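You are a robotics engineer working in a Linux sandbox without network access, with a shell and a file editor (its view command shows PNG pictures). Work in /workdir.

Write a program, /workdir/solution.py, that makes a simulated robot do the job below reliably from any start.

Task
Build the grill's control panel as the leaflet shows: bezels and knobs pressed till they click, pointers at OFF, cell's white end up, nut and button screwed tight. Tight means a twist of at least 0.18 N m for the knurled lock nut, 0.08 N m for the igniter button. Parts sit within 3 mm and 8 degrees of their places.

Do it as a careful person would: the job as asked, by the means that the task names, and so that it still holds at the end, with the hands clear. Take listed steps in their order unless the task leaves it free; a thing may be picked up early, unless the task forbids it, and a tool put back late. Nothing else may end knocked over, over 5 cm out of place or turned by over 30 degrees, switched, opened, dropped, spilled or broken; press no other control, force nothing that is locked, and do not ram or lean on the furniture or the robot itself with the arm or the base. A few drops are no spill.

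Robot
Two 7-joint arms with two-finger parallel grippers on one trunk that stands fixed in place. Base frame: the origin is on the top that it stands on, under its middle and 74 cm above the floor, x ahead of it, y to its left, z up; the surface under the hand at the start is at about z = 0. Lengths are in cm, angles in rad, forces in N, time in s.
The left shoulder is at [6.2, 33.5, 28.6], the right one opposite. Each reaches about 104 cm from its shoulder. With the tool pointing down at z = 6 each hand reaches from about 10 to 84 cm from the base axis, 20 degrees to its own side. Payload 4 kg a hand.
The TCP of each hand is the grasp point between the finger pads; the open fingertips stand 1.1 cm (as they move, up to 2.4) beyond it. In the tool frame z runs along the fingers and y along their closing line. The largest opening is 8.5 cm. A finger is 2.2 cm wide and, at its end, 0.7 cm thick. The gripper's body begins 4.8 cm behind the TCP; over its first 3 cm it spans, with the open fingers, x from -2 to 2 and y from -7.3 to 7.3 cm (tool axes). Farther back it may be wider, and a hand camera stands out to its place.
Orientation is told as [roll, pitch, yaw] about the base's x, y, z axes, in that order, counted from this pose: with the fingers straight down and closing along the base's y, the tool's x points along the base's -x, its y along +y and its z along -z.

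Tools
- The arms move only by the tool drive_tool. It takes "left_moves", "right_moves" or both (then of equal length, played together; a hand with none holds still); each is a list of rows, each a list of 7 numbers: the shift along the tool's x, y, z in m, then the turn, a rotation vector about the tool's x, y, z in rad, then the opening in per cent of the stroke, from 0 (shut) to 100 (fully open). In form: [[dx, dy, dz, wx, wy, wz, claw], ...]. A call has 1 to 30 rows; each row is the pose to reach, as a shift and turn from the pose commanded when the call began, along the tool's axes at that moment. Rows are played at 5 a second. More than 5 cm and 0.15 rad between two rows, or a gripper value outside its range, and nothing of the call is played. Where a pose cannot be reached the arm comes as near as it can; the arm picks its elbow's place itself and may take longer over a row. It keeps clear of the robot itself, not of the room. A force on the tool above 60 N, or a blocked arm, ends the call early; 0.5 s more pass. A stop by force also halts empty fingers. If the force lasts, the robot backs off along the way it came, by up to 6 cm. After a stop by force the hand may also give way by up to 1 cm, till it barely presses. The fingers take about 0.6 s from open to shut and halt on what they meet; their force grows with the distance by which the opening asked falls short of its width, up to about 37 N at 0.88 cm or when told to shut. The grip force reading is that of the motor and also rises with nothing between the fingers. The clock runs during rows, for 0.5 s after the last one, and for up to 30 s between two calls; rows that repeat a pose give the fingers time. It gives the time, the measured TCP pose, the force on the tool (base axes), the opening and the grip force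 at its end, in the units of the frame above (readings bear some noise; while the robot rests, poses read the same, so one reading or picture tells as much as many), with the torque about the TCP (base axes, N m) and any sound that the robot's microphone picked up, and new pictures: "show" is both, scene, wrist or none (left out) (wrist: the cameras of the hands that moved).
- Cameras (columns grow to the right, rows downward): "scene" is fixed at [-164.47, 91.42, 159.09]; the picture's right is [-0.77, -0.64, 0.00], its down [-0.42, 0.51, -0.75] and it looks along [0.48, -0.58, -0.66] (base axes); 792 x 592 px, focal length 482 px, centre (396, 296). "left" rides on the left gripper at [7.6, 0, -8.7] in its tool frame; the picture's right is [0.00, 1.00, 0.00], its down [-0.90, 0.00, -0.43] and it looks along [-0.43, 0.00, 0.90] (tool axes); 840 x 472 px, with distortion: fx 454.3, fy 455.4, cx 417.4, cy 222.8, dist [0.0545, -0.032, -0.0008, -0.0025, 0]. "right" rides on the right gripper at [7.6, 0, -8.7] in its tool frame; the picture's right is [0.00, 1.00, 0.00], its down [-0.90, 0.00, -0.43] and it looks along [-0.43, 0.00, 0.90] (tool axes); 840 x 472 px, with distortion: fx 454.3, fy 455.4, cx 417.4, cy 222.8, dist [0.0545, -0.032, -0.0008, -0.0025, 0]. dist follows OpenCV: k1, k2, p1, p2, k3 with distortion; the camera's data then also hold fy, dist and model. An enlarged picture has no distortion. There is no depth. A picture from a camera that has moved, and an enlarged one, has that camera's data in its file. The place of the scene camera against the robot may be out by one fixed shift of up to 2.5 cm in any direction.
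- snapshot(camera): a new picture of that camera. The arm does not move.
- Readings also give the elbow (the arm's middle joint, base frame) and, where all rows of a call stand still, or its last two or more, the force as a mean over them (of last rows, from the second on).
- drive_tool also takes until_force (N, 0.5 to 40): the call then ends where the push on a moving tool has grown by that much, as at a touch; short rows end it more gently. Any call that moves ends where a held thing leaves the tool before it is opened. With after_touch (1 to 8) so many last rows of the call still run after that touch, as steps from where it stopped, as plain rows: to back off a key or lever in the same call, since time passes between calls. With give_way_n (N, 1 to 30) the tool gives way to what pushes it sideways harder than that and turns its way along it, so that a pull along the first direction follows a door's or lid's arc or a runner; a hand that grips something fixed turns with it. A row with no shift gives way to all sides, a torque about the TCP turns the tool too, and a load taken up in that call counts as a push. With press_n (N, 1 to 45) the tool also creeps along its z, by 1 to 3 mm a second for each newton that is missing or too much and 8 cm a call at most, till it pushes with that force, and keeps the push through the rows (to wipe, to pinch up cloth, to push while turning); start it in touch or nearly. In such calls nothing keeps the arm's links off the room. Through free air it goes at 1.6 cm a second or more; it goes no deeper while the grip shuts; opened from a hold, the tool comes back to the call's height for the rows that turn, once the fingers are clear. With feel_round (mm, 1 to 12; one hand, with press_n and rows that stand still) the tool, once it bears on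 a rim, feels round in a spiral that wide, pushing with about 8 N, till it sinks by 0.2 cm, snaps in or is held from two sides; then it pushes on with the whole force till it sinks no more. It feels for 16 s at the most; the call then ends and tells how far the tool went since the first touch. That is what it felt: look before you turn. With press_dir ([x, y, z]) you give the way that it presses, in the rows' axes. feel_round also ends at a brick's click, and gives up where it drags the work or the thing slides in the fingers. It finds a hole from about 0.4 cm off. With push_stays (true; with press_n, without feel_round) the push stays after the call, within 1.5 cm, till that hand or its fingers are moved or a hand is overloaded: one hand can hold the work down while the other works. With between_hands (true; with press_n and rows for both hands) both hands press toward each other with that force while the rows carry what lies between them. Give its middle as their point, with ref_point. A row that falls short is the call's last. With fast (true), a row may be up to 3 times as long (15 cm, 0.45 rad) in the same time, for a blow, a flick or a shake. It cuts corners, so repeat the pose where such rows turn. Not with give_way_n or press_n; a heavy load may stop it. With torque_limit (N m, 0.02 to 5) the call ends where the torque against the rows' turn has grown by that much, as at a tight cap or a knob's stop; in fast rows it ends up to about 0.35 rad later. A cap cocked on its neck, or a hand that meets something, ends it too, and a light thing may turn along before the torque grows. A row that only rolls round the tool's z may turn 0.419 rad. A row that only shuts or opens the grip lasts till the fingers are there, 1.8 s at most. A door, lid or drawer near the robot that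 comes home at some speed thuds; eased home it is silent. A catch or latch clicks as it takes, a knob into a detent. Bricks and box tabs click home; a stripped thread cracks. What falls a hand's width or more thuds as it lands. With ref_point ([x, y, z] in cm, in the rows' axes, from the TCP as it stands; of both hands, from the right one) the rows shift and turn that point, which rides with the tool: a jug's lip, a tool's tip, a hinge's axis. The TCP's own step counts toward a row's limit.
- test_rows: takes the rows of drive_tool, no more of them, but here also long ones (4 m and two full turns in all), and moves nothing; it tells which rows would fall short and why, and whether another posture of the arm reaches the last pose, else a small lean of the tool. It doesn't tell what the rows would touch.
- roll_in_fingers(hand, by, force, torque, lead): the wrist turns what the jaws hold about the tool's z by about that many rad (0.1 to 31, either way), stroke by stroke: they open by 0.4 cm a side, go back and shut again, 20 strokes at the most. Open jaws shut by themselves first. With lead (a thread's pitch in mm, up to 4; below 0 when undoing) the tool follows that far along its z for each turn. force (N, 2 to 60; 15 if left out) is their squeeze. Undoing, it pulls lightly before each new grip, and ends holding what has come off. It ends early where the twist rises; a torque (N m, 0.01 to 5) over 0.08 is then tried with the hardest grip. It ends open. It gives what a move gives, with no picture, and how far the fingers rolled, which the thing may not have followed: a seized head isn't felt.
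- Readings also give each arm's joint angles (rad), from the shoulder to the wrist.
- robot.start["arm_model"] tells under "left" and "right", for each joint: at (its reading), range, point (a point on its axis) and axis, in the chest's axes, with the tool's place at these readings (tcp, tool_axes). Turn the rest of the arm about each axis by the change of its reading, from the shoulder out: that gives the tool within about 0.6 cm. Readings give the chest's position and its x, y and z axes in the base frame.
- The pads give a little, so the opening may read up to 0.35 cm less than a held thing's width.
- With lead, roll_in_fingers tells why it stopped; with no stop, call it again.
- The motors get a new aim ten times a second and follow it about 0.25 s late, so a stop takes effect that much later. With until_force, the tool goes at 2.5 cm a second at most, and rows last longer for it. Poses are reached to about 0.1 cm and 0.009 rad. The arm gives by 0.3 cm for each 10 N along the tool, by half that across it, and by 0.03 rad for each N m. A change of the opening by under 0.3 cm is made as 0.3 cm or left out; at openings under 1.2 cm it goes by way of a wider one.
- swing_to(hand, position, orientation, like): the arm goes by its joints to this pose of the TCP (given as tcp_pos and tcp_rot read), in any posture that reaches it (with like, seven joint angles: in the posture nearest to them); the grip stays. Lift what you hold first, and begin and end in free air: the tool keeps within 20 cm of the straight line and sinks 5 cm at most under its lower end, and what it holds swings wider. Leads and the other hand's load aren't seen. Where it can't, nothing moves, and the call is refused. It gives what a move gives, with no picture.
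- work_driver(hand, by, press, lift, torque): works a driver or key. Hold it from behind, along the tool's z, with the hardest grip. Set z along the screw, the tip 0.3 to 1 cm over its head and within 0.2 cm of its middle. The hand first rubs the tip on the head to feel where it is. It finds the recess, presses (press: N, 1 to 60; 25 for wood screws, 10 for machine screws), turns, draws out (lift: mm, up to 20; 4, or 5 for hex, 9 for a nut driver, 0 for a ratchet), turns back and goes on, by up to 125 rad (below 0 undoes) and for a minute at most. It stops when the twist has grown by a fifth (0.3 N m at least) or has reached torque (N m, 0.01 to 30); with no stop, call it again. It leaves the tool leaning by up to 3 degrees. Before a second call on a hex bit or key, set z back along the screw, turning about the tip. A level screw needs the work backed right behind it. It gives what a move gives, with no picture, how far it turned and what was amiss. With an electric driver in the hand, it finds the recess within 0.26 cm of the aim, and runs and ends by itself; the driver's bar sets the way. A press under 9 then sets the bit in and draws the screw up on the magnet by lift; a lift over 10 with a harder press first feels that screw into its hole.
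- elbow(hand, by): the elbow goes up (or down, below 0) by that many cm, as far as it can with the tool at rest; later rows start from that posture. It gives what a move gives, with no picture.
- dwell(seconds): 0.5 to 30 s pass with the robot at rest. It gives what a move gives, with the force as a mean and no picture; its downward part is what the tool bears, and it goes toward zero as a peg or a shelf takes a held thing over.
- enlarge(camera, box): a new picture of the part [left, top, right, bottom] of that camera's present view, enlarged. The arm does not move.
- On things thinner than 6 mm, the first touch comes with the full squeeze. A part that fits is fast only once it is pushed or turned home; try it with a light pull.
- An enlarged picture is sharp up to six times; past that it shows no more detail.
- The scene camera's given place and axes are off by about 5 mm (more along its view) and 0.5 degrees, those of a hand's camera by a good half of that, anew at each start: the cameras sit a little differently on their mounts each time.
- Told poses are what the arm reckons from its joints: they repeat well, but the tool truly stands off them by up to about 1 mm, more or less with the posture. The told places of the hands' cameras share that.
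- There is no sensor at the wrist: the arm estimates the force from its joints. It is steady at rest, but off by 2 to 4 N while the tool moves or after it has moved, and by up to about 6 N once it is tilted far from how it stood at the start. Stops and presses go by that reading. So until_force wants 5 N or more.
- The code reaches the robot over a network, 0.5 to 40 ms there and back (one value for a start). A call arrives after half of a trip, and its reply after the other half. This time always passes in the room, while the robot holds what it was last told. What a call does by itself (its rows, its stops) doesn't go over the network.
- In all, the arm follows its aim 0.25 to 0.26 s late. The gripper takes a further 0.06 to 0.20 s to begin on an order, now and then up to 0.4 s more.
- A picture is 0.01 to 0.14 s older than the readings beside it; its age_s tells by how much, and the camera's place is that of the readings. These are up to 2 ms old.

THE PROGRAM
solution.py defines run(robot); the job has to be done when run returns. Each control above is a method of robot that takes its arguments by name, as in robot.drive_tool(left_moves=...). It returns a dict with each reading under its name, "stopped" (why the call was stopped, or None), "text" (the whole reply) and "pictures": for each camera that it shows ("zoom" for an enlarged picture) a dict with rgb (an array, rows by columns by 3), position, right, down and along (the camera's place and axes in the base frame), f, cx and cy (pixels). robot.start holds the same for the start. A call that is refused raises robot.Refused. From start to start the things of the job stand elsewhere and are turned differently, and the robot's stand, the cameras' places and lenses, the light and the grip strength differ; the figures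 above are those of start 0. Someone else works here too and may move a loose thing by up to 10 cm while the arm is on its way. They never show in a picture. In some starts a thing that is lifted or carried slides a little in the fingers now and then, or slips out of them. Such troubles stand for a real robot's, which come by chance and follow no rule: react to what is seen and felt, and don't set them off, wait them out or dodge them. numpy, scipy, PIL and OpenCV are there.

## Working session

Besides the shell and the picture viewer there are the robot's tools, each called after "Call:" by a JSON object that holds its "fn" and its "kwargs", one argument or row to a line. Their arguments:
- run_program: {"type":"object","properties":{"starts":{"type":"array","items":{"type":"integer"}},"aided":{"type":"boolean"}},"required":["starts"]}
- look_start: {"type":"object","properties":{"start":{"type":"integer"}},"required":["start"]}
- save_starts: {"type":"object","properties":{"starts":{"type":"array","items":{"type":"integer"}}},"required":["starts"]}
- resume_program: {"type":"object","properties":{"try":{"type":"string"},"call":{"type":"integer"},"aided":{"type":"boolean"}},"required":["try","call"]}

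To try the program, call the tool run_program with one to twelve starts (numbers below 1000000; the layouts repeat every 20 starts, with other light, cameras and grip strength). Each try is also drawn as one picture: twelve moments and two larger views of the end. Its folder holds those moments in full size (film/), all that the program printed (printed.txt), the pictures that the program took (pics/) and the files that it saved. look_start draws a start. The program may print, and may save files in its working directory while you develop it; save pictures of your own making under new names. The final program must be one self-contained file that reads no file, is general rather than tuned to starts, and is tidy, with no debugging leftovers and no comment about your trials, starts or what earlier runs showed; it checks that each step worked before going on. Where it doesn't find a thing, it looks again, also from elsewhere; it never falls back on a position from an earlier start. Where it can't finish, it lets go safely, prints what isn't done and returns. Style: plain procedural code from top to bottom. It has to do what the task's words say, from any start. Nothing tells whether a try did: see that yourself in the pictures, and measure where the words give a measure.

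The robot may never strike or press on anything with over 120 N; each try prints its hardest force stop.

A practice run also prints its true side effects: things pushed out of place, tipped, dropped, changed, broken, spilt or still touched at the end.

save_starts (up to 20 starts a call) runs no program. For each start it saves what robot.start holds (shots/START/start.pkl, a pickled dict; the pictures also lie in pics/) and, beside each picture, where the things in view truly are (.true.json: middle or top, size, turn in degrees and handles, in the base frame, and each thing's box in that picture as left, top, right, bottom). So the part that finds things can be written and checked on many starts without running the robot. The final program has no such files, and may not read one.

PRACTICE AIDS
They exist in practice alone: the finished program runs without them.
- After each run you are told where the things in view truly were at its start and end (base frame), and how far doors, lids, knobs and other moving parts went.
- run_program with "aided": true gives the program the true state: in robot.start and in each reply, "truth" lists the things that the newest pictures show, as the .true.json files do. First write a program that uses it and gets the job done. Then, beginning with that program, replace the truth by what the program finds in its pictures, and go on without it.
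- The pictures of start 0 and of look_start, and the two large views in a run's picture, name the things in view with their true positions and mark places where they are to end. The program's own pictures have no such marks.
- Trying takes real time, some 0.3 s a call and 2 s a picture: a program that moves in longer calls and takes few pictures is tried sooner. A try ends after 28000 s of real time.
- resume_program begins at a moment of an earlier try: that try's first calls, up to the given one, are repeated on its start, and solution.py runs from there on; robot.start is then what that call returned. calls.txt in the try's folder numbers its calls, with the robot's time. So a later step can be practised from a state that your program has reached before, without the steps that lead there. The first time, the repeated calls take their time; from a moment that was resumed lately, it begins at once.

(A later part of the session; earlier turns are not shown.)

```bash
cd /workdir && cat src/d_vision.py src/e_room.py
```

```text
# ---------------------------------------------------------------- the pictures

def ramp(value, zero, one):
    return np.clip((value - zero) / (one - zero), 0, 1)


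def hues(rgb):
    """Red over green, green over blue, and brightness, all as logarithms."""
    logs = np.log(cv2.GaussianBlur(rgb.astype(np.float32), (0, 0), 0.7) + 4)
    return np.dstack([logs[..., 0] - logs[..., 1], logs[..., 1] - logs[..., 2], logs.mean(2)])


def wood_hue(views):
    """The bench's colour as this camera shows it: the commonest brown in its pictures."""
    seen = np.concatenate([hues(view['rgb'])[:280:4, ::4].reshape(-1, 3) for view in views])
    brown = seen[(seen[:, 0] > 0.12) & (seen[:, 1] > 0.22) & (seen[:, 2] > 3.4)]
    hue = np.median(brown, 0)
    for _ in range(3):
        hue = np.median(brown[np.abs(brown - hue)[:, :2].max(1) < 0.08], 0)
    return hue


def colours(view):
    """How much each pixel looks like each material, judged against the bench's wood."""
    if 'colours' not in view:
        a, b, light = np.moveaxis(hues(view['rgb']) - world['wood'][view['hand']], 2, 0)
        bleached, reddish = -1.35 * a - 1.89 * b, 0.81 * a - 0.58 * b
        grey = ramp(bleached, 0.3, 0.6) * ramp(np.abs(reddish), 0.18, 0.09)
        green = ramp(reddish, -0.12, -0.22) * ramp(a, -0.18, -0.3)
        maps = {'grey': grey, 'white': grey * ramp(light, -0.3, 0.1), 'green': green,
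                'plain': ramp(bleached, 0.6, 0.3) * ramp(np.abs(reddish), 0.25, 0.12),
                'wood': ramp(np.abs(bleached), 0.6, 0.3) * ramp(np.abs(reddish), 0.11, 0.06),
                'brass': ramp(reddish, -0.04, -0.1) * ramp(bleached, 0.75, 0.4) * (1 - green),
                'pale': ramp(bleached, 0.0, 0.5), 'orange': ramp(reddish, 0.04, 0.13), 'red': ramp(reddish, 0.3, 0.5),
                'dark': ramp(light, -0.1, -0.5), 'undark': ramp(light, -1.2, -0.6),
                'black': ramp(light, -0.8, -1.4)}
        view['colours'] = {name: (255 * image).astype(np.uint8) for name, image in maps.items()}
    return view['colours']


def as_view(picture, hand, tool, opening):
    view = {name: picture[name] for name in ('rgb', 'f', 'fy', 'cx', 'cy', 'dist')}
    return dict(view, hand=hand, tool=tool, opening=opening, position=np.array(picture['position'], float),
                axes=np.column_stack([picture['right'], picture['down'], picture['along']]).astype(float))


def look(robot, hand):
    picture = note(robot.snapshot(camera=hand))['pictures'][hand]
    TRUTH.update({(t['name'], tuple(t['centre'])): t for t in world['now'].get('truth', [])})  # dev
    return as_view(picture, hand, measured(hand), reading(hand, 'opening'))


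def camera(view, mount=None):
    """The camera's place and axes, corrected by how it was found to sit on its mount."""
    mount = world['mount'][view['hand']] if mount is None else mount
    return view['position'] + view['axes'] @ mount[:3], view['axes'] @ Rotation.from_rotvec(mount[3:6]).as_matrix()


def project(view, points, mount=None):
    position, axes = camera(view, mount)
    seen = (points - position) @ axes
    depth = np.maximum(seen[..., 2], 1e-3)
    x, y = seen[..., 0] / depth, seen[..., 1] / depth
    k1, k2, p1, p2 = view['dist'][:4]
    r2 = np.minimum(x * x + y * y, 2.0)
    gain = 1 + k1 * r2 + k2 * r2 * r2
    x, y = x * gain + 2 * p1 * x * y + p2 * (r2 + 2 * x * x), y * gain + p1 * (r2 + 2 * y * y) + 2 * p2 * x * y
    return np.stack([view['cx'] + view['f'] * x, view['cy'] + view['fy'] * y], -1)


def shown(view, pixels):
    """Whether these pixels lie in the picture and clear of the fingers."""
    u, v = pixels[..., 0], pixels[..., 1]
    height, width = view['rgb'].shape[:2]
    free = (v < view['cy'] + 34 + 3 * view['opening']) | (np.abs(u - view['cx']) < 16 * view['opening'])
    return free & (u > 2) & (u < width - 3) & (v > 2) & (v < height - 3)


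def sample(image, pixels):
    flat = pixels.reshape(-1, 2).astype(np.float32)
    grid = np.resize(flat, (len(flat) // 1024 + 1, 1024, 2))
    values = cv2.remap(image, grid, None, cv2.INTER_LINEAR, borderMode=cv2.BORDER_REPLICATE)
    return values.reshape(-1, *image.shape[2:])[:len(flat)].reshape(pixels.shape[:-1] + image.shape[2:])


def spread(points, places):
    """The points of a thing for each of its places (x, y, z, yaw)."""
    x, y, z, yaw = np.moveaxis(np.asarray(places, float), -1, 0)[..., None]
    c, s = np.cos(yaw), np.sin(yaw)
    return np.stack([x + c * points[:, 0] - s * points[:, 1], y + s * points[:, 0] + c * points[:, 1], z + points[:, 2]], -1)


def likeness(views, marks, places):
    """From 0 to 1, how well each place shows the marks, in the two views that show them best."""
    scores, whole = np.zeros((len(views), len(places)), np.float32), np.zeros(len(places))
    for view, score in zip(views, scores):
        alive = np.flatnonzero(shown(view, project(view, places[:, :3] + [0, 0, marks[0][1][0, 2]])))
        whole[alive] += shown(view, project(view, spread(ring(2, 2, 4), places[alive]))).all(1)
        product = np.ones(len(alive))
        for colour, points, enough in marks:
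            pixels = project(view, spread(points, places[alive]))
            visible = shown(view, pixels)
            share = (sample(colours(view)[colour], pixels) * visible).sum(1) / np.maximum(visible.sum(1), 0.5 * len(points))
            product = product * np.minimum(share / 255 / enough, 1) * (0.9 + 0.1 * share / 255)
            alive, product = alive[product > 0.02], product[product > 0.02]
        score[alive] = product ** (2 / len(marks))
    return np.maximum(np.sort(scores, 0)[-2:].mean(0), 0.8 * scores.max(0) * (whole == 1))


def lattice(half, step, turns=(0.0,)):
    axis = np.arange(-half, half + step / 2, step)
    return np.stack(np.meshgrid(axis, axis, 0.0, turns, indexing='ij'), -1).reshape(-1, 4)


def search(views, marks, middle, half, count, allowed=lambda place: True):
    """The likeliest places of a thing with these marks in a square round middle, best first, each with its likeness."""
    round_marks, turned_marks = marks
    places = lattice(half, 0.3) + [*middle[:3], 0.0]
    scores = np.concatenate([likeness(views, round_marks, some) for some in np.array_split(places, len(places) // 20000 + 1)])
    places, scores = places[scores > 0.25], scores[scores > 0.25]
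    steps = [(lattice(0.9, 0.3, np.arange(0, TAU, 0.07)), 1.0), (lattice(0.3, 0.1, np.arange(-4, 5) * 0.03), 0.98)]
    found = []
    while len(found) < count and scores.any():
        place = places[scores.argmax()]
        scores[np.linalg.norm(places[:, :2] - place[:2], axis=1) < 2.5] = 0
        if allowed(place):
            for shifts, share in steps if turned_marks else [(lattice(0.6, 0.1), 0.98)]:
                near = likeness(views, round_marks + turned_marks, place + shifts)
                place = place + (shifts[near.argmax()] if share == 1 else shifts[near >= share * near.max()].mean(0))
            found.append((float(near.max()), place))
    return sorted(found, key=lambda item: -item[0])


def softened(view):
    if 'soft' not in view:
        view['soft'] = cv2.GaussianBlur(np.sqrt(view['rgb'].astype(np.float32) / 255 + 0.01), (0, 0), 0.7)
    return view['soft']


def edge_hits(image, pixels, across, span):
    """For each pixel the nearest strong edge within span pixels across its outline, and how clear an edge that is."""
    offsets, along = np.arange(-math.ceil(span) - 2, math.ceil(span) + 2.1, 0.5), across[:, None, ::-1] * [-1, 1]
    lines = [sample(image, pixels[:, None] + offsets[:, None] * across[:, None] + k * along) for k in (-1.5, 0, 1.5)]
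    profile = sum(lines) / 3
    slope = np.linalg.norm(profile[:, 4:] - profile[:, :-4], axis=2)
    before, at, after, offsets = slope[:, :-2], slope[:, 1:-1], slope[:, 2:], offsets[3:-3]
    peaks = at * (at >= before) * (at >= after)
    best = np.arange(len(pixels)), np.argmax(peaks * np.exp(-(offsets / span) ** 2), 1)
    bend = np.minimum(before - 2 * at + after, -1e-9)
    offset = offsets[best[1]] + 0.25 * np.clip((before - after)[best] / bend[best], -1, 1)
    askew = np.linalg.norm(lines[2] - lines[0], axis=2)[:, 3:-3][best]
    return pixels + offset[:, None] * across, peaks[best] ** 2 / (peaks[best] ** 2 + askew ** 2 + 0.02 ** 2)


def visible_edges(view, kind, where, without=None):
    """The edges of a thing in the frame `where` that neither it, the fingers nor the built things hide."""
    eye, tip = camera(view)[0], fingertip(view['opening'])
    edges = edges_of(SHAPES[kind], into(where, eye))
    points = out_of(where, edges[:, :3])
    rays = (eye - points) / np.linalg.norm(eye - points, axis=1, keepdims=True)
    way = points[:, None] + (0.06 + 0.03 * np.arange(50) ** 1.45)[:, None] * rays[:, None]
    fingers = [solid('dark', tip - 9, tip, (1.15, 2.0), at=(0, side * (view['opening'] / 2 + 1.97), 0)) for side in (-1, 1)]
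    hiders = [(SHAPES[kind], where), (fingers, tool_frame(view['tool']))]
    hiders += [(SHAPES[thing['kind']], place_frame(thing['place'])) for thing in world['things']
               if thing['built'] and thing is not without and thing['kind'] != kind]
    clear = shown(view, project(view, points)) | (np.abs(into(hiders[1][1], points)[:, 1]) < view['opening'] / 2 + 0.1)
    clear &= (np.abs(project(view, points) - [420, 236]) < [415, 231]).all(1)
    for shape, at in hiders:
        clear[clear] = ~material(shape, into(at, way[clear])).any(1)
    return edges[clear]


def trials(*halves):
    """A lattice of changes (shift, turn) with these half widths."""
    steps = (0.1, 0.1, 0.1, 0.05, 0.05, 0.05)
    axes = [np.arange(-round(half / step), round(half / step) + 1) * step for half, step in zip(halves, steps)]
    return np.stack(np.meshgrid(*axes, indexing='ij'), -1).reshape(-1, 6)


def fit_edges(views, outlines, where, pivot, changes, doubt, coarse=1):
    """Lays an outline on each view, starting with the best of these changes about the pivot.

    Gives the share of the edges that the views then bear out, and the thing's frame."""
    def changed(changes):
        return pivot @ frame(changes[..., :3], Rotation.from_rotvec(changes[..., 3:]).as_matrix()) @ np.linalg.inv(pivot) @ where

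    def pixels(changes, along=0.0):
        return np.concatenate([project(view, out_of(changed(changes), edges[:, :3] + along * edges[:, 3:])) + [0, k * len(view['rgb'])]
                               for k, (view, edges) in enumerate(zip(views, outlines))], -2)

    def normals(change):
        along = pixels(change, 0.01) - pixels(change)
        return along[:, ::-1] * [-1, 1] / (np.linalg.norm(along, axis=1, keepdims=True) + 1e-9)

    if sum(map(len, outlines)) < 12:
        return 0.0, where
    image, middle = np.vstack([softened(view) for view in views]), out_of(where, np.vstack(outlines)[:, :3]).mean(0)
    scale = np.mean([view['f'] / np.linalg.norm(middle - view['position']) for view in views])
    aside, scores = max(1.2, 0.05 * coarse * scale) * normals(np.zeros(6)), []
    for some in np.array_split(changes, len(changes) // 400 + 1):
        at = pixels(some)
        slope = np.linalg.norm(sample(image, at + aside) - sample(image, at - aside), axis=-1)
        scores += list((slope / (slope + 0.08)).mean(1))
    change, stiffness = changes[np.argmax(scores)].copy(), np.diag((0.15 / (np.array(doubt) + 1e-4)) ** 2)
    for reach in (0.13 * coarse ** 0.5, 0.1 * coarse ** 0.25, 0.07):
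        across = normals(change)
        hits, sharp = edge_hits(image, pixels(change), across, max(1.5, reach * scale))
        for _ in range(3):
            miss, *nudged = ((pixels(change + 1e-4 * np.eye(7, 6, -1)) - hits) * across).sum(-1) / scale
            slopes = (np.array(nudged) - miss) / 1e-4
            weight = sharp / (1 + (miss / (0.5 * reach)) ** 2) ** 2
            change -= np.linalg.solve(slopes * weight @ slopes.T + stiffness, slopes @ (weight * miss) + stiffness @ change)
    return float((sharp * (np.abs(miss) < max(0.05, 1 / scale))).mean()), changed(change)


def fit_shape(views, kind, where, pivot, changes, doubt, without=None):
    """Fits a thing's visible edges, and once more with those that show where it was found."""
    for starts in (changes, np.zeros((1, 6))):
        share, found = fit_edges(views, [visible_edges(view, kind, where, without) for view in views], where, pivot, starts, doubt)
        where, pivot = found, found @ np.linalg.inv(where) @ pivot
    return share, where


def pointer_turn(view, where):
    """How far a knob's pointer stands from the x axis of this frame, or None if it does not show."""
    def along(image, turns, sides):
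        strips = joined(*[stroke((0.55, y, 3.2), (1.7, y, 3.2), 12) for y in sides])
        values = sample(image, project(view, out_of(where, spread(strips, np.outer(turns, [0, 0, 0, 1])))))
        return values.reshape(len(turns), len(sides), 12, -1)

    turns, sides, redness = np.arange(-180, 180) * TAU / 360, np.linspace(-0.4, 0.4, 41), hues(view['rgb']) @ np.float32([1.3, 0.3, 0])
    contrast = along(redness, turns, (-0.1, 0, 0.1)).mean((1, 2, 3)) - along(redness, turns, (-0.27, 0.27)).mean((1, 2, 3))
    view['pointer'] = contrast.max()  # dev
    if contrast.max() < 0.08:
        return None
    # The pointer's own line is surer than its bearing from the knob's middle.
    turn = turns[contrast.argmax()]
    rgb = along(cv2.GaussianBlur(view['rgb'].astype(np.float32), (0, 0), 0.7), [turn], sides)[0]
    profile = rgb / rgb[np.abs(sides) > 0.3].mean((0, 1)) @ [1, -0.6, -0.4]
    weights = ramp(profile / np.maximum(profile.max(0), 0.02), 0.35, 0.65) + 1e-6
    slope = np.polyfit([0, *np.linspace(0.55, 1.7, 12)], [0, *sides @ weights / weights.sum(0)], 1, w=[0.8] + [1] * 12)[0]
    return wrap(turn + slope)


def place_of(where):
    return np.array([*where[:3, 3], math.atan2(where[1, 0], where[0, 0])])


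def fit_place(view, kind, place, half, without=None):
    """The place within half of this one at which a thing's edges fit the picture best, and their share that does."""
    where, turn = place_frame(place), 0.25 * ('faces' in PARTS[kind])
    share, where = fit_shape([view], kind, where, where, trials(half, half, 0, 0, 0, turn), (2, 2, 0, 0, 0, turn), without)
    turn = pointer_turn(view, where) if kind == 'knob' else 0.0
    return (0.0, place) if turn is None else (share, place_of(where) + [0, 0, 0, turn])


def measure(view, kind, guess, handled):
    """The exact place of the thing that one close view shows near guess, or None."""
    likeness, place = (search([view], MARKS[kind], guess, 2.1, 1) + [(0.0, guess)])[0]
    starts = [guess] + [place + [0, 0, 0, turn] for turn in (np.arange(0, TAU, 0.5) if kind == 'valve' else [0])]
    fits = [fit_place(view, kind, start, 0.5 if 'faces' in PARTS[kind] else 1.2) for start in starts]
    share, place = max(fits, key=lambda fit: fit[0] + 0.07 * (fit is fits[0]))
    view['last'] = (likeness, share)  # dev
    # A part that has been handled may lean, and then looks much as if it stood.
    least = PARTS[kind]['share'] if handled else 0.24 if likeness > 0.5 else 0.36
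    return place if share > least else None


def rightly_coloured(view, shape, points, where):
    """How far the pieces of a shape, filled by these points, show their own colours."""
    eye = into(where, camera(view)[0])
    rays = (eye - points) / np.linalg.norm(eye - points, axis=1, keepdims=True)
    passed = material(shape, points[:, None] + np.linspace(7, 0, 36)[:, None] * rays[:, None])
    pieces, pixels = passed[np.arange(len(points)), (passed > 0).argmax(1)], project(view, out_of(where, points))
    return np.mean([sample(colours(view)[shape[piece - 1][0]], pixels[pieces == piece]).mean() / 255 for piece in set(pieces)])


def fit_fallen(views, kind, place):
    """A score and the frame for a part that rests on this place in any way, if it is there."""
    def rated(fit):
        share, where = fit
        colour = np.mean([rightly_coloured(view, SHAPES[kind], points, where) for view in views])
        return share * (0.2 + 0.8 * colour) * ramp(out_of(where, points)[:, 2].min(), -1.0, -0.3), where

    points, fits = filling(SHAPES[kind]), []
    middle, spins = points.mean(0), np.arange(4 if 'faces' in PARTS[kind] else 1) * TAU / 4
    for tilt, spin, yaw in itertools.product(np.arange(2 if kind in FLAT else 9) * TAU / 16, spins, np.arange(14) * TAU / 14):
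        if not spin or math.sin(tilt) > 0.8:
            axes = turned(yaw, tilt) @ turned(spin)
            pivot = frame(place[:3] + [0, 0, 0.15 - ((points - middle) @ axes[2]).min()], np.eye(3))
            where = pivot @ frame(-axes @ middle, axes)
            fits.append(fit_edges(views, [visible_edges(view, kind, where) for view in views], where, pivot,
                                  3 * trials(0.4, 0.4, 0.2, 0, 0, 0.05 * (len(spins) > 1)), (2, 2, 2, 0.2, 0.2, 0.5), 3))
    fits = sorted(fits, key=lambda fit: -fit[0])[:40]
    for count in (12, 4):
        fits = [fit_shape(views, kind, where, where @ frame(middle, np.eye(3)), 2 * trials(0.1, 0.1, 0.1, 0.05, 0.05, 0.05),
                          (2, 2, 2, 0.5, 0.5, 0.5)) for _, where in sorted(map(rated, fits), key=lambda fit: -fit[0])[:count]]
    return max(map(rated, fits), key=lambda fit: fit[0])


def stereo_points(view, others):
    """Points that stand clear of the bench, found by matching one view against its neighbours height by height."""
    def flat(view):
        lens = np.array([[view['f'], 0, view['cx']], [0, view['fy'], view['cy']], [0, 0, 1]])
        small = lens / [[3], [3], [1]]
        size = (view['rgb'].shape[1] // 3, view['rgb'].shape[0] // 3)
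        pixels = np.dstack(cv2.initUndistortRectifyMap(lens, np.array(view['dist']), None, small, size, cv2.CV_32FC1))
        image = sample(np.log(cv2.GaussianBlur(view['rgb'].astype(np.float32), (0, 0), 1.6) + 10), pixels)
        position, axes = camera(view)
        return image - cv2.blur(image, (9, 9)), shown(view, pixels).astype(np.float32), position, axes @ np.linalg.inv(small)

    def local(image):
        return cv2.blur(cv2.transform(image, np.ones((1, 3))), (7, 7))

    image, valid, position, rays = flat(view)
    others = [flat(other) for other in others]
    size, energy = valid.shape[::-1], local(image * image)
    heights = np.arange(0, 29, 0.4)
    match = np.zeros((len(heights), *valid.shape), np.float32)
    for k, z in enumerate(heights):
        alike = []
        for image2, valid2, position2, rays2 in others:
            warp = np.linalg.inv(rays2) @ (rays + np.outer(position - position2, rays[2]) / (z - position[2]))
            moved, seen = (cv2.warpPerspective(a, warp, size, flags=cv2.INTER_LINEAR | cv2.WARP_INVERSE_MAP) for a in (image2, valid2))
            alike.append(2 * local(image * moved) / (energy + local(moved * moved) + 0.002) * (cv2.blur(seen, (7, 7)) > 0.99))
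        match[k] = np.sort(alike, 0)[-2:].mean(0)
    best = match.argmax(0)
    rival = np.where(np.abs(np.arange(len(heights))[:, None, None] - best) > 4, match, 0).max(0)
    v, u = np.nonzero((match.max(0) > np.maximum(0.6, rival + 0.15)) & (heights[best] > 1.5) & (cv2.blur(valid, (7, 7)) > 0.99))
    directions = np.column_stack([u, v, np.ones(len(u))]) @ rays.T
    return position + directions * ((heights[best[v, u]] - position[2]) / directions[:, 2])[:, None]


# ---------------------------------------------------------------- room for the hands

def frame_of(thing):
    """A thing's own frame; a fallen one has a lie, which is that frame counted from its place."""
    return place_frame(thing['place']) @ thing.get('lie', np.eye(4))


def posts_of(thing):
    if 'lie' in thing:
        return np.insert(out_of(frame_of(thing), filling(SHAPES[thing['kind']])[::5]), 3, 0.3, axis=1) + [0, 0, 0.2, 0]
    bulk = np.array(BULK[thing['kind']], float)
    return np.column_stack([spread(bulk, thing['place']), bulk[:, 3]])


def obstacles(without=None):
    return np.vstack([world['posts']] + [posts_of(thing) for thing in world['things'] if thing is not without])


def hand_balls(opening):
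    """The hand, its camera and the wrist as balls (x, y, z, radius) in the tool's frame."""
    y, tip = opening / 2, fingertip(opening)
    half = [(x, y + 0.35, tip - back, 0.5) for x in (-0.7, 0.7) for back in (0.5, 1.7, 2.9)]
    half += [(0, y + 1.0, tip - 4.6, 1.4), (0, y + 1.9, tip - 5.4, 1.5), (0, 5.0, -8.0, 1.9)]
    half += [(x, y, -9.8, 1.6) for x, y in ((-3.2, 1.3), (-1.5, 3.2), (1.5, 3.2), (3.2, 1.3))]
    body = [(0, 0, -7, 2.2), (4.5, 0, -12, 3.0), (8.2, 0, -10, 3.2)] + [(0, 0, z, 5.0) for z in (-13, -18, -24, -WRIST)]
    return np.array(half + [(x, -y, z, radius) for x, y, z, radius in half] + body)


def gaps(balls, pose, posts):
    """How far each ball of a hand at this pose is from the nearest post that reaches up to it."""
    centres = balls[:, :3] @ tool_axes(pose).T + pose[:3]
    posts = posts[(np.abs(posts[:, :2] - centres[-1, :2] / 2 - pose[:2] / 2).max(1) < 27)
                  & (posts[:, 2] > (centres[:, 2] - balls[:, 3]).min() - 0.05)]
    if not len(posts):
        return np.full(len(balls), 20.0)
    aside = cdist(centres[:, :2], posts[:, :2]) - posts[:, 3]
    above = np.maximum(centres[:, 2:] - posts[:, 2], 0)
    return np.where(above > 0, np.hypot(np.maximum(aside, 0), above), aside).min(1) - balls[:, 3]


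def awkwardness(hand, poses, opening, posts):
    """A cost for working at these poses: for nearness to things and to the ends of the arm's reach."""
    balls, cost = hand_balls(opening), 0.0
    large = balls[:, 3] > 1
    for pose in poses:
        length = np.linalg.norm(wrist(hand, pose))
        to_stop = abs(wrap(twist(hand, pose)))
        heights = balls[large, :3] @ tool_axes(pose)[2] + pose[2] - balls[large, 3]
        if not 24.6 < length < 72.6 or to_stop < 0.25 or heights.min() < 0.7:
            return math.inf
        room = gaps(balls, pose, posts)
        if room.min() < -0.4:
            return math.inf
        cost += 3 * (ramp(room[~large], 1.5, -0.4) ** 2).sum() + 20 * ramp(room[large].min(), 3.5, -0.4) ** 3
        cost += 2.5 * ramp(to_stop, 1.1, 0.25) + ramp(length, 27, 24.6) + 4 * ramp(length, 57, 72)
        cost += 3 * ramp(-SIDE[hand] * azimuth(hand, pose), 1.1, 1.7)
    return cost / len(poses)


def route(hand, start, goal, opening, load=None):
    """Poses from start to goal, crossing as low as the hand and its load pass clear of everything."""
    start, goal = np.array(start), wound(hand, goal)
    balls, posts = hand_balls(opening), obstacles(load and load['thing'])
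    if load:
        radius = min(BULK[load['thing']['kind']][0][3], 3.0)
        balls = np.vstack([[*load['at'] - [0, 0, radius], radius], balls])
    balls[:, 2] += 1.5
    least = min(gaps(balls, start, posts).min(), gaps(balls, goal, posts).min(), 1.8) - 0.3
    for z in np.arange(max(start[2], goal[2]), 35, 2.0) if max(start[2], goal[2]) < 35 else [max(start[2], goal[2])]:
        poses = arc(hand, start, goal, z)
        if all(gaps(balls, pose, posts).min() > least for pose in in_steps(poses[0], poses[1:], 3.0)):
            break
    return poses + [goal]


def in_reach(robot, hand, poses, opening):
    try:
        text = robot.test_rows(**rows_to(hand, poses, opening))['text']
    except robot.Refused as why:
        log('test refused', why)  # dev
        return False
    if 'every row is in reach' not in text: log('   test', hand, np.array(poses[-1]), text.split('(', 1)[-1][:70])  # dev
    return 'every row is in reach' in text


def rise(robot, hand):
    move(robot, hand, [raised(here(hand), max(0.0, 32 - here(hand)[2]))], world['opening'][hand])


def ready(robot, hand, goal=None):
    """Brings the hand high over the bench's middle, in the arm's plainest posture, twisted as the goal needs."""
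    pose = np.array([43, 16 * SIDE[hand], 32, 0, 0], float)
    pose[3] = azimuth(hand, pose) + (math.pi if goal is None else np.clip(twist(hand, goal), 0.5, TAU - 0.5))
    rise(robot, hand)
    if not swing(robot, hand, pose):
        move(robot, hand, arc(hand, here(hand), pose, 32), world['opening'][hand])
        swing(robot, hand, pose)


def park(robot, hand):
    spot = wound(hand, [14, 62 * SIDE[hand], HIGH, -SIDE[hand] * TAU / 4, 0])
    rise(robot, hand)
    if here(hand)[0] > 48 or not swing(robot, hand, spot):
        ready(robot, hand)
        swing(robot, hand, spot)
    world['working'] = None


def use(robot, hand, goal=None):
    """Makes this empty hand the working one, with the other out of its way and its joints set for the goal."""
    if world['working'] == OTHER[hand]:
        park(robot, OTHER[hand])
    far_round = goal is not None and abs(twist(hand, goal) - twist(hand, here(hand))) > 1.3
    if world['working'] != hand or far_round or abs(reading(hand, 'joint angles')[2]) > 0.45:
        ready(robot, hand, goal)
    world['working'] = hand


def straighten(robot, hand):
    """Lifts an elbow that has strayed to the side."""
    if abs(reading(hand, 'joint angles')[2]) > 0.45 and abs(here(hand)[4]) < 0.1:
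        try:
            note(robot.elbow(hand=hand, by=12))
        except robot.Refused:
            pass


def travel(robot, hand, goal, opening, load=None):
    """Takes the hand over everything to the goal. False if it did not get there."""
    if not load:
        use(robot, hand, goal)
    way = route(hand, here(hand), goal, opening, load)
    if not (in_reach(robot, hand, way, opening) and move(robot, hand, way, opening)):
        return False
    straighten(robot, hand)
    if abs(reading(hand, 'joint angles')[2]) > 0.7: log('   posture', hand, here(hand), reading(hand, 'joint angles'))  # dev
    return np.linalg.norm(here(hand)[:3] - goal[:3]) < 1.0 and np.abs(wrap(here(hand)[3:] - goal[3:])).max() < 0.1
```

```bash
cd /workdir && cat dev/inject2.py dev/saved.py dev/odd.sh dev/part.sh; grep -n "" runs/027_start7/log.txt | cut -c1-230 | tail -70; ls runs/027_start7 | head -100 | tr '\n' ' '
```

```text
# ---- experiment: open the fingers in mid carry for some of the first parts, and end after the panel
START = int(os.getcwd().split('start')[1]); RNG = np.random.default_rng(START + SEED)
plain_travel, plain_fill = travel, fill
def fill(robot, kind, seat):
    if kind == 'nut': raise Unfinished('end of the experiment')
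    world['drop now'] = kind in DROPS and (kind != 'valve' or PARTS[kind]['seats'].index(seat) in ((START % 4, (START + 2) % 4)[:DROPS.count(kind)]))
    plain_fill(robot, kind, seat)
def travel(robot, hand, goal, opening, load=None):
    if not (load and world['drop now']): return plain_travel(robot, hand, goal, opening, load)
    world['drop now'] = False
    steps = in_steps(here(hand), route(hand, here(hand), goal, 0, load), 3.5)
    k = int(RNG.integers(len(steps) + 1))
    if k: move(robot, hand, steps[:k], 0)
    stand_still(robot, hand, load['width'] + 0.6); stand_still(robot, hand, 0)
    log('INJECTED', load['thing']['kind'], here(hand), k, len(steps))
    return False
import pickle, glob, numpy as np, cv2, os, sys, math
def load(*names):
    ns={}; cwd=os.getcwd(); os.chdir('/tmp')
    for f in sorted(glob.glob('/workdir/src/[a-z]_*.py')): exec(compile(open(f).read(),f,'exec'),ns)
    os.chdir(cwd); ns['world']['now']={'clock':0}; ns['world']['jig']={}; ns['save']=lambda *a,**k:None
    return ns
P=load()
def view(f):
    v=pickle.load(open(f,'rb')); v['rgb']=cv2.imdecode(v['rgb'],1); v['file']=f
    use(v); return v
def use(v):
    P['world'].update(mount=v['mount'],wood=v['wood']); P['world']['now']['truth']=v['truth'] or []
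def files(tag,runs='0*'): return sorted(glob.glob(f'/workdir/runs/{runs}/v*_{tag}.pkl'))
def true(v,kind,near):
    t=[P['true_place'](t,kind) for t in v['truth'] or [] if t['name']==P['NAMES'][kind]]
    if not t: return None
    p,tilt=min(t,key=lambda q:np.linalg.norm(q[0][:2]-near[:2]))
    return (p,tilt)
def crop(v,pts,scale=3,pad=20,draw=True,centre=None):
    uv=P['project'](v,pts[:,:3]); a=np.maximum(uv.min(0)-pad,0).astype(int); b=np.minimum(uv.max(0)+pad,v['rgb'].shape[1::-1]).astype(int)
    im=cv2.resize(v['rgb'][a[1]:b[1],a[0]:b[0],::-1],None,fx=scale,fy=scale,interpolation=cv2.INTER_CUBIC)
    im=(255*(im/255)**0.7).astype(np.uint8)
    if draw:
        for u,w in (uv-a+0.5)*scale-0.5: cv2.circle(im,(int(u*16),int(w*16)),20,(0,255,0),-1,cv2.LINE_AA,4)
    return im
def tile(ims,name,cols=4,size=300):
    out=[]
    for im in ims:
        s=size/max(im.shape[:2]); im=cv2.resize(im,None,fx=s,fy=s,interpolation=cv2.INTER_AREA)
        c=np.zeros((size,size,3),np.uint8); c[:im.shape[0],:im.shape[1]]=im[:size,:size]; out.append(c)
    while len(out)%cols: out.append(np.zeros((size,size,3),np.uint8))
    cv2.imwrite(name,np.vstack([np.hstack(out[i:i+cols]) for i in range(0,len(out),cols)]))
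def held_outline(v,outline,load=None):
    l=load or v['load']; axes=P['tool_axes'](v['tool'])
    return P['moved'](outline,np.array([*(v['tool'][:3]+axes@l['at']),l['turn']]),axes@P['tool_axes']([0,0,0,0,l['pitch']]).T)
#!/bin/bash
# unusual lines of a run's logs
for d in /workdir/runs/$1_start*; do echo "== ${d##*/} $(grep -c choose $d/log.txt) picks, $(grep -c relay $d/log.txt) relays, $(tail -1 $d/log.txt)"; grep -E "STOP|NOT|SLID|NO |DROP|refused|posture|thud|crack|sight \w+ None|Error|pressed" $d/log.txt | grep -v "row 1 (.* hand): the held thing left" | cut -c1-${2:-150} | head -${3:-14}; done
#!/bin/bash
# part.sh run from to [width]
awk -v a=$2 -v b=$3 '{t=substr($1,2)+0} t>=a && t<=b' /workdir/runs/$1/log.txt | grep -av "   test" | cut -c1-${4:-170}
159:[1644]    fallen? module [84.1, 19.11, 0.0] 0.195 [82.007, 18.475, 6.683] tilt 3.052 [27, 37, 37]
160:[1644]    fallen? module [80.8, 10.11, 0.0] 0.372 [80.256, 9.957, 7.414] tilt 2.994 [27, 37, 37]
161:[1644]    fallen? module [84.7, 16.11, 0.0] 0.232 [85.285, 17.358, 1.641] tilt 1.633 [27, 37, 37]
162:[1644]    fallen? module [86.2, 25.71, 0.0] 0.256 [87.086, 24.444, 7.512] tilt 2.988 [27, 37, 37]
163:[1644]    fallen? module [83.8, 12.81, 0.0] 0.243 [84.12, 12.408, 1.575] tilt 0.678 [27, 37, 37]
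164:[1644]    fallen? module [85.588, 30.792, 0.0] 0.211 [83.858, 31.508, 1.415] tilt 1.571 [27, 37, 37]
165:[1644]    fallen? module [81.4, 39.21, 0.0] 0.18 [79.789, 39.087, 6.91] tilt 2.952 [27, 37, 37]
166:[1751]    fallen? module [71.1, 19.41, 0.0] 0.167 [68.699, 17.784, 2.464] tilt 1.128 [34, 34]
167:[1751]    fallen? module [69.925, 20.935, 0.0] 0.174 [68.349, 19.0, 1.991] tilt 1.138 [34, 34, 34]
168:[1751]    fallen? module [80.2, 22.71, 0.0] 0.278 [77.883, 21.678, 6.494] tilt 2.473 [34, 34]
169:[1751]    fallen? module [80.33, 25.319, 0.0] 0.231 [81.477, 26.117, 3.395] tilt 2.013 [34, 34]
170:[1751]    fallen? module [80.194, 18.774, 0.0] 0.29 [78.925, 18.046, 2.337] tilt 1.438 [34, 34]
171:[1751]    fallen? module [82.931, 23.695, 0.0] 0.172 [81.439, 26.148, 1.222] tilt 1.086 [34, 34]
172:[1751]    fallen? module [81.1, 14.11, 0.0] 0.286 [80.981, 13.185, 7.936] tilt 2.969 [34, 34]
173:[1751]    fallen? module [82.916, 18.869, 0.0] 0.286 [79.002, 18.031, 2.258] tilt 1.404 [34, 34]
174:[1751]    fallen? module [83.8, 21.51, 0.0] 0.299 [82.868, 20.161, 7.901] tilt 3.02 [34, 34, 34]
175:[1751]    fallen? module [84.107, 26.317, 0.0] 0.14 [84.413, 24.116, 1.086] tilt 1.13 [34, 34]
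176:[1751]    fallen? module [80.5, 9.81, 0.0] 0.221 [79.588, 9.895, 5.565] tilt 2.184 [34, 34, 34]
177:[1751]    fallen? module [82.0, 11.91, 0.0] 0.291 [81.929, 12.106, 7.741] tilt 2.844 [34, 34, 34]
178:[1751]    fallen? module [83.804, 13.964, 0.0] 0.238 [79.926, 12.288, 4.53] tilt 2.194 [34, 34]
179:[1751]    fallen? module [86.2, 22.71, 0.0] 0.148 [87.045, 24.795, 2.718] tilt 1.3 [34, 34]
180:[1751]    fallen? module [85.9, 19.71, 0.0] 0.404 [82.678, 19.827, 1.219] tilt 0.895 [34, 34]
181:[1751]    fallen? module [86.5, 25.41, 0.0] 0.236 [86.52, 24.162, 2.024] tilt 1.574 [34, 34]
182:[1881]    fallen? module [81.1, 29.61, 0.0] 0.296 [81.85, 26.242, 2.787] tilt 1.573 [34, 34]
183:[1881]    fallen? module [80.204, 9.806, 0.0] 0.201 [81.848, 8.96, 4.724] tilt 2.16 [34, 34]
184:[1881]    fallen? module [82.0, 11.41, 0.0] 0.235 [79.864, 12.684, 6.468] tilt 2.428 [34, 34]
185:[1881]    fallen? module [80.8, 15.21, 0.0] 0.34 [80.894, 16.522, 7.725] tilt 3.033 [34, 34]
186:[1881]    fallen? module [82.0, 7.71, 0.0] 0.315 [79.615, 8.521, 6.535] tilt 2.387 [34, 34]
187:[1881]    fallen? module [83.8, 9.51, 0.0] 0.675 [82.991, 7.597, 7.153] tilt 2.394 [34, 34, 34]
188:[1881] found fallen module 0.675 [85.303, 8.59, 4.44] []
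189:[1881]   NO PLAN [[87.0, 9.3, -3.9, 0.4]]
190:[2051]    fallen? module [67.038, 18.946, 0.0] 0.208 [66.03, 20.371, 2.268] tilt 1.616 [27, 37, 37]
191:[2051]    fallen? module [63.65, 18.81, 0.0] 0.234 [62.335, 20.151, 2.571] tilt 1.678 [27, 37, 37]
192:[2051]    fallen? module [81.4, 22.71, 0.0] 0.311 [82.497, 24.672, 3.553] tilt 1.952 [27, 37]
193:[2051]    fallen? module [80.501, 31.938, 0.0] 0.161 [77.512, 32.143, 3.415] tilt 1.947 [27, 37, 37]
194:[2051]    fallen? module [80.55, 26.01, 0.0] 0.237 [80.681, 27.52, 2.345] tilt 1.571 [27, 37, 37]
195:[2051]    fallen? module [81.4, 18.51, 0.0] 0.21 [77.836, 18.557, 2.815] tilt 1.812 [27, 37, 37]
196:[2051]    fallen? module [81.4, 29.61, 0.0] 0.171 [79.827, 31.273, 5.469] tilt 2.337 [27, 37, 37]
197:[2051]    fallen? module [82.973, 24.427, 0.0] 0.196 [81.145, 27.732, 1.571] tilt 1.572 [27, 37, 37]
198:[2051]    fallen? module [82.9, 16.41, 0.0] 0.273 [82.885, 17.844, 7.178] tilt 2.886 [27, 37, 37]
199:[2051]    fallen? module [83.189, 31.353, 0.0] 0.222 [80.279, 31.55, 4.992] tilt 2.184 [27, 37, 37]
200:[2051]    fallen? module [81.933, 14.164, 0.0] 0.226 [78.698, 16.432, 2.82] tilt 1.283 [27, 37, 37]
201:[2051]    fallen? module [81.429, 34.71, 0.0] 0.246 [79.973, 34.73, 3.712] tilt 1.978 [27, 37, 37]
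202:[2051]    fallen? module [84.4, 29.01, 0.0] 0.202 [83.411, 30.461, 3.366] tilt 1.776 [27, 37, 37]
203:[2051]    fallen? module [84.4, 18.51, 0.0] 0.319 [80.975, 18.64, 6.548] tilt 2.494 [27, 37, 37]
204:[2051]    fallen? module [85.6, 25.41, 0.0] 0.185 [86.447, 24.071, 7.659] tilt 3.13 [27, 37, 37]
205:[2051]    fallen? module [81.7, 10.11, 0.0] 0.199 [78.414, 10.451, 2.925] tilt 1.751 [27, 37, 37]
206:[2051]    fallen? module [82.0, 37.71, 0.0] 0.234 [81.407, 40.534, 1.273] tilt 1.57 [27, 37, 37]
207:[2160]    fallen? module [70.667, 19.143, 0.0] 0.169 [68.834, 17.943, 2.145] tilt 1.13 [34, 34]
208:[2160]    fallen? module [69.88, 20.93, 0.0] 0.195 [68.286, 19.1, 2.294] tilt 1.141 [34, 34, 34]
209:[2160]    fallen? module [80.8, 23.91, 0.0] 0.311 [81.479, 25.468, 3.538] tilt 1.999 [34, 34]
210:[2160]    fallen? module [82.9, 21.81, 0.0] 0.302 [80.465, 20.88, 5.647] tilt 2.366 [34, 34, 34]
211:[2160]    fallen? module [80.2, 12.81, 0.0] 0.196 [79.117, 12.02, 6.321] tilt 2.36 [34, 34, 34]
212:[2160]    fallen? module [83.124, 26.879, 0.0] 0.275 [81.902, 25.35, 2.639] tilt 1.562 [34, 34]
213:[2160]    fallen? module [82.907, 18.527, 0.0] 0.366 [81.137, 17.657, 3.989] tilt 2.048 [34, 34]
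214:[2160]    fallen? module [81.7, 14.61, 0.0] 0.313 [82.577, 18.351, 2.139] tilt 1.695 [34, 34]
215:[2160]    fallen? module [84.4, 23.91, 0.0] 0.179 [85.439, 25.377, 0.854] tilt 1.566 [34, 34]
216:[2160]    fallen? module [80.2, 9.51, 0.0] 0.259 [82.773, 8.28, 6.88] tilt 2.661 [34, 34, 34]
217:[2160]    fallen? module [85.0, 20.31, 0.0] 0.352 [84.721, 20.461, 6.9] tilt 2.764 [34, 34]
218:[2160]    fallen? module [85.6, 26.31, 0.0] 0.182 [86.557, 24.886, 1.254] tilt 1.307 [34, 34]
219:[2160]    fallen? module [82.3, 11.01, 0.0] 0.298 [83.276, 8.546, 1.106] tilt 1.496 [34, 34, 34]
220:[2160]    fallen? module [83.8, 13.11, 0.0] 0.281 [83.467, 15.813, 3.009] tilt 1.727 [34, 34]
221:[2160]    fallen? module [86.5, 22.41, 0.0] 0.245 [84.491, 18.471, 1.198] tilt 1.572 [34, 34]
222:[2293]    fallen? module [80.8, 29.31, 0.0] 0.25 [81.595, 30.053, 7.529] tilt 3.038 [34, 34]
223:[2293]    fallen? module [81.587, 26.934, 0.0] 0.228 [81.492, 26.841, 7.07] tilt 2.768 [34, 34]
224:[2293]    fallen? module [80.229, 9.79, 0.0] 0.231 [79.825, 8.638, 6.408] tilt 2.391 [34, 34, 34]
225:[2293]    fallen? module [80.8, 15.51, 0.0] 0.321 [80.246, 16.46, 7.316] tilt 3.056 [34, 34]
226:[2293]    fallen? module [81.7, 11.71, 0.0] 0.249 [81.501, 10.593, 1.723] tilt 1.564 [34, 34]
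227:[2293]   NO PLAN []
228:[2328] END 13 left
calls.txt film film.png log.txt map.pkl pics printed.txt solution.py v001_sight_valve.pkl v002_held_valve.pkl v003_built_valve.pkl v004_sight_valve.pkl v005_dropped_valve.pkl v006_again_valve.pkl v007_again_valve.pkl v008_again_valve.pkl v009_again_valve.pkl v010_again_valve.pkl v011_again_valve.pkl v012_close_valve.pkl v013_close_valve.pkl v014_sight_fallen.pkl v015_held_valve.pkl v016_sight_valve.pkl v017_dropped_valve.pkl v018_again_valve.pkl v019_again_valve.pkl v020_again_valve.pkl v021_again_valve.pkl v022_again_valve.pkl v023_again_valve.pkl v024_again_valve.pkl v025_again_valve.pkl v026_close_valve.pkl v027_close_valve.pkl v028_close_valve.pkl v029_sight_fallen.pkl v030_held_valve.pkl v031_sight_valve.pkl v032_held_valve.pkl v033_built_valve.pkl v034_sight_valve.pkl v035_held_valve.pkl v036_sight_valve.pkl v037_held_valve.pkl v038_built_valve.pkl v039_sight_valve.pkl v040_dropped_valve.pkl v041_again_valve.pkl v042_again_valve.pkl v043_again_valve.pkl v044_again_valve.pkl v045_again_valve.pkl v046_again_valve.pkl v047_close_valve.pkl v048_close_valve.pkl v049_close_valve.pkl v050_again_valve.pkl v051_again_valve.pkl v052_again_valve.pkl v053_again_valve.pkl v054_again_valve.pkl v055_again_valve.pkl v056_again_valve.pkl v057_again_valve.pkl v058_again_valve.pkl v059_again_valve.pkl v060_again_valve.pkl v061_again_valve.pkl v062_again_valve.pkl v063_again_valve.pkl v064_again_valve.pkl v065_again_valve.pkl v066_again_valve.pkl v067_again_valve.pkl v068_again_valve.pkl v069_again_valve.pkl v070_close_valve.pkl v071_close_valve.pkl v072_close_valve.pkl v073_sight_fallen.pkl v074_held_valve.pkl v075_sight_valve.pkl v076_dropped_valve.pkl v077_again_valve.pkl v078_again_valve.pkl v079_again_valve.pkl v080_again_valve.pkl v081_again_valve.pkl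 v082_close_valve.pkl v083_close_valve.pkl v084_close_valve.pkl v085_close_valve.pkl v086_close_valve.pkl v087_close_valve.pkl v088_sight_fallen.pkl v089_held_valve.pkl v090_sight_valve.pkl v091_held_valve.pkl v092_built_valve.pkl 
```

```bash
cd /workdir && grep -n "" runs/027_start7/log.txt | cut -c1-200 | sed -n '128,158p'; ls runs/027_start7 | tail -n +100 | tr '\n' ' '; grep wall runs/02[67]*/log.txt; ls runs/027_start7/film
```

```text
128:[1423] INJECTED module [60.9, 24.11, 17.28, 5.032, -0.304] 2 8
129:[1423]   DROPPED module [60.9, 24.11, 17.28, 5.032, -0.304]
130:[1426]   truth [([68.6, 14.8, 1.7], -118.0, 88)]
131:[1501]    fallen? module [67.149, 18.792, 0.0] 0.226 [66.383, 18.945, 6.838] tilt 2.724 [27, 37, 37]
132:[1501]    fallen? module [63.65, 19.11, 0.0] 0.198 [63.015, 20.457, 2.008] tilt 1.196 [27, 37, 37]
133:[1501]    fallen? module [69.724, 19.225, 0.0] 0.153 [73.384, 17.77, 3.744] tilt 1.99 [27, 37, 37]
134:[1501]    fallen? module [79.9, 23.91, 0.0] 0.157 [78.977, 23.61, 3.973] tilt 2.103 [27, 37]
135:[1501]    fallen? module [80.5, 29.31, 0.0] 0.254 [80.553, 27.372, 3.078] tilt 1.582 [27, 37]
136:[1501]    fallen? module [81.7, 22.41, 0.0] 0.304 [82.806, 22.398, 7.441] tilt 3.141 [27, 37]
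137:[1501]    fallen? module [82.0, 18.51, 0.0] 0.181 [79.673, 21.919, 2.643] tilt 1.573 [27, 37, 37]
138:[1501]    fallen? module [80.318, 14.875, 0.0] 0.284 [80.709, 14.722, 7.214] tilt 2.828 [27, 37, 37]
139:[1501]    fallen? module [82.3, 15.81, 0.0] 0.318 [82.838, 16.825, 7.264] tilt 2.954 [27, 37, 37]
140:[1501]    fallen? module [82.214, 31.481, 0.0] 0.238 [82.084, 30.399, -0.172] tilt 0.138 [27, 37, 37]
141:[1501]    fallen? module [83.361, 29.628, 0.0] 0.238 [82.055, 27.473, 2.558] tilt 1.571 [27, 37]
142:[1501]    fallen? module [84.1, 23.56, 0.0] 0.302 [82.685, 24.84, 7.504] tilt 3.108 [27, 37]
143:[1501]    fallen? module [82.3, 25.381, 0.0] 0.256 [82.851, 23.395, 2.555] tilt 1.57 [27, 37]
144:[1501]    fallen? module [84.723, 19.197, 0.0] 0.253 [85.388, 19.811, 7.257] tilt 3.125 [27, 37, 37]
145:[1501]    fallen? module [81.1, 9.81, 0.0] 0.246 [80.118, 10.022, 8.023] tilt 2.801 [27, 37, 37]
146:[1501]    fallen? module [85.3, 16.41, 0.0] 0.242 [86.304, 17.647, 2.026] tilt 1.625 [27, 37, 37]
147:[1501]    fallen? module [84.1, 12.21, 0.0] 0.388 [83.932, 10.75, 6.547] tilt 2.521 [27, 37, 37]
148:[1501]    fallen? module [80.8, 7.11, 0.0] 0.196 [79.756, 4.214, 2.373] tilt 1.622 [27, 37, 37]
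149:[1644]    fallen? module [67.431, 19.127, 0.0] 0.2 [67.987, 20.43, 2.327] tilt 1.612 [27, 37, 37]
150:[1644]    fallen? module [81.1, 21.21, 0.0] 0.238 [81.53, 21.749, 3.186] tilt 1.936 [27, 37, 37]
151:[1644]    fallen? module [80.8, 30.21, 0.0] 0.146 [77.646, 31.784, 6.828] tilt 2.363 [27, 37, 37]
152:[1644]    fallen? module [81.4, 18.51, 0.0] 0.266 [81.216, 18.838, 7.205] tilt 3.027 [27, 37, 37]
153:[1644]    fallen? module [80.5, 25.86, 0.0] 0.243 [80.985, 25.248, 6.796] tilt 2.845 [27, 37, 37]
154:[1644]    fallen? module [82.6, 23.96, 0.0] 0.186 [80.72, 27.58, 1.955] tilt 1.574 [27, 37, 37]
155:[1644]    fallen? module [81.353, 33.398, 0.0] 0.174 [78.401, 32.585, 4.147] tilt 1.825 [27, 37, 37]
156:[1644]    fallen? module [82.0, 15.81, 0.0] 0.243 [78.89, 16.307, 2.592] tilt 1.167 [27, 37, 37]
157:[1644]    fallen? module [82.907, 31.683, 0.0] 0.183 [79.104, 32.447, 3.203] tilt 1.79 [27, 37, 37]
158:[1644]    fallen? module [83.8, 28.71, 0.0] 0.196 [84.117, 27.626, 1.744] tilt 1.566 [27, 37, 37]
v092_built_valve.pkl v093_sight_module.pkl v094_dropped_module.pkl v095_again_module.pkl v096_again_module.pkl v097_again_module.pkl v098_again_module.pkl v099_again_module.pkl v100_again_module.pkl v101_close_module.pkl v102_again_module.pkl v103_again_module.pkl v104_again_module.pkl v105_again_module.pkl v106_again_module.pkl v107_again_module.pkl v108_again_module.pkl v109_again_module.pkl v110_again_module.pkl v111_again_module.pkl v112_again_module.pkl v113_again_module.pkl v114_again_module.pkl v115_again_module.pkl v116_again_module.pkl v117_again_module.pkl v118_again_module.pkl v119_again_module.pkl v120_again_module.pkl v121_again_module.pkl v122_close_module.pkl v123_again_module.pkl v124_again_module.pkl v125_again_module.pkl v126_again_module.pkl v127_again_module.pkl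 v128_again_module.pkl v129_again_module.pkl v130_again_module.pkl v131_again_module.pkl v132_again_module.pkl v133_again_module.pkl v134_again_module.pkl v135_again_module.pkl v136_again_module.pkl v137_again_module.pkl v138_again_module.pkl v139_again_module.pkl v140_again_module.pkl v141_again_module.pkl v142_again_module.pkl v143_again_module.pkl v144_again_module.pkl v145_again_module.pkl v146_again_module.pkl v147_again_module.pkl v148_again_module.pkl v149_again_module.pkl v150_again_module.pkl v151_again_module.pkl v152_again_module.pkl v153_again_module.pkl v154_again_module.pkl v155_again_module.pkl v156_again_module.pkl v157_again_module.pkl v158_again_module.pkl v159_again_module.pkl v160_again_module.pkl v161_again_module.pkl v162_again_module.pkl v163_again_module.pkl v164_again_module.pkl v165_again_module.pkl v166_again_module.pkl v167_again_module.pkl v168_again_module.pkl v169_again_module.pkl v170_again_module.pkl v171_again_module.pkl v172_again_module.pkl v173_again_module.pkl v174_again_module.pkl v175_again_module.pkl v176_again_module.pkl v177_again_module.pkl v178_again_module.pkl v179_again_module.pkl v180_again_module.pkl v181_again_module.pkl v182_again_module.pkl v183_close_module.pkl v184_again_module.pkl v185_again_module.pkl v186_again_module.pkl v187_again_module.pkl v188_again_module.pkl v189_again_module.pkl v190_again_module.pkl v191_again_module.pkl v192_again_module.pkl v193_again_module.pkl v194_again_module.pkl v195_again_module.pkl v196_again_module.pkl v197_again_module.pkl v198_again_module.pkl v199_again_module.pkl v200_again_module.pkl v201_again_module.pkl v202_again_module.pkl v203_again_module.pkl v204_again_module.pkl v205_again_module.pkl v206_again_module.pkl v207_again_module.pkl v208_again_module.pkl v209_again_module.pkl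 v210_again_module.pkl v211_again_module.pkl v212_again_module.pkl v213_again_module.pkl v214_again_module.pkl v215_again_module.pkl v216_again_module.pkl v217_again_module.pkl v218_again_module.pkl v219_again_module.pkl v220_again_module.pkl v221_again_module.pkl v222_again_module.pkl v223_again_module.pkl runs/026_start60/log.txt:[155] wall 74 posts 3343
runs/026_start67/log.txt:[150] wall 75 posts 3424
runs/026_start68/log.txt:[154] wall 74 posts 3255
runs/026_start69/log.txt:[164] wall 74 posts 3135
runs/026_start70/log.txt:[162] wall 74 posts 3261
runs/026_start71/log.txt:[162] wall 75 posts 3282
runs/026_start72/log.txt:[150] wall 69 posts 3202
runs/027_start0/log.txt:[163] wall 74 posts 3279
runs/027_start1/log.txt:[155] wall 74 posts 3201
runs/027_start13/log.txt:[153] wall 75 posts 3315
runs/027_start2/log.txt:[166] wall 74 posts 3094
runs/027_start5/log.txt:[151] wall 74 posts 3168
runs/027_start7/log.txt:[153] wall 75 posts 3384
00_0s.png
01_64s.png
02_118s.png
03_217s.png
04_341s.png
05_566s.png
06_779s.png
07_1017s.png
08_1259s.png
09_1551s.png
10_1911s.png
11_2328s.png
```

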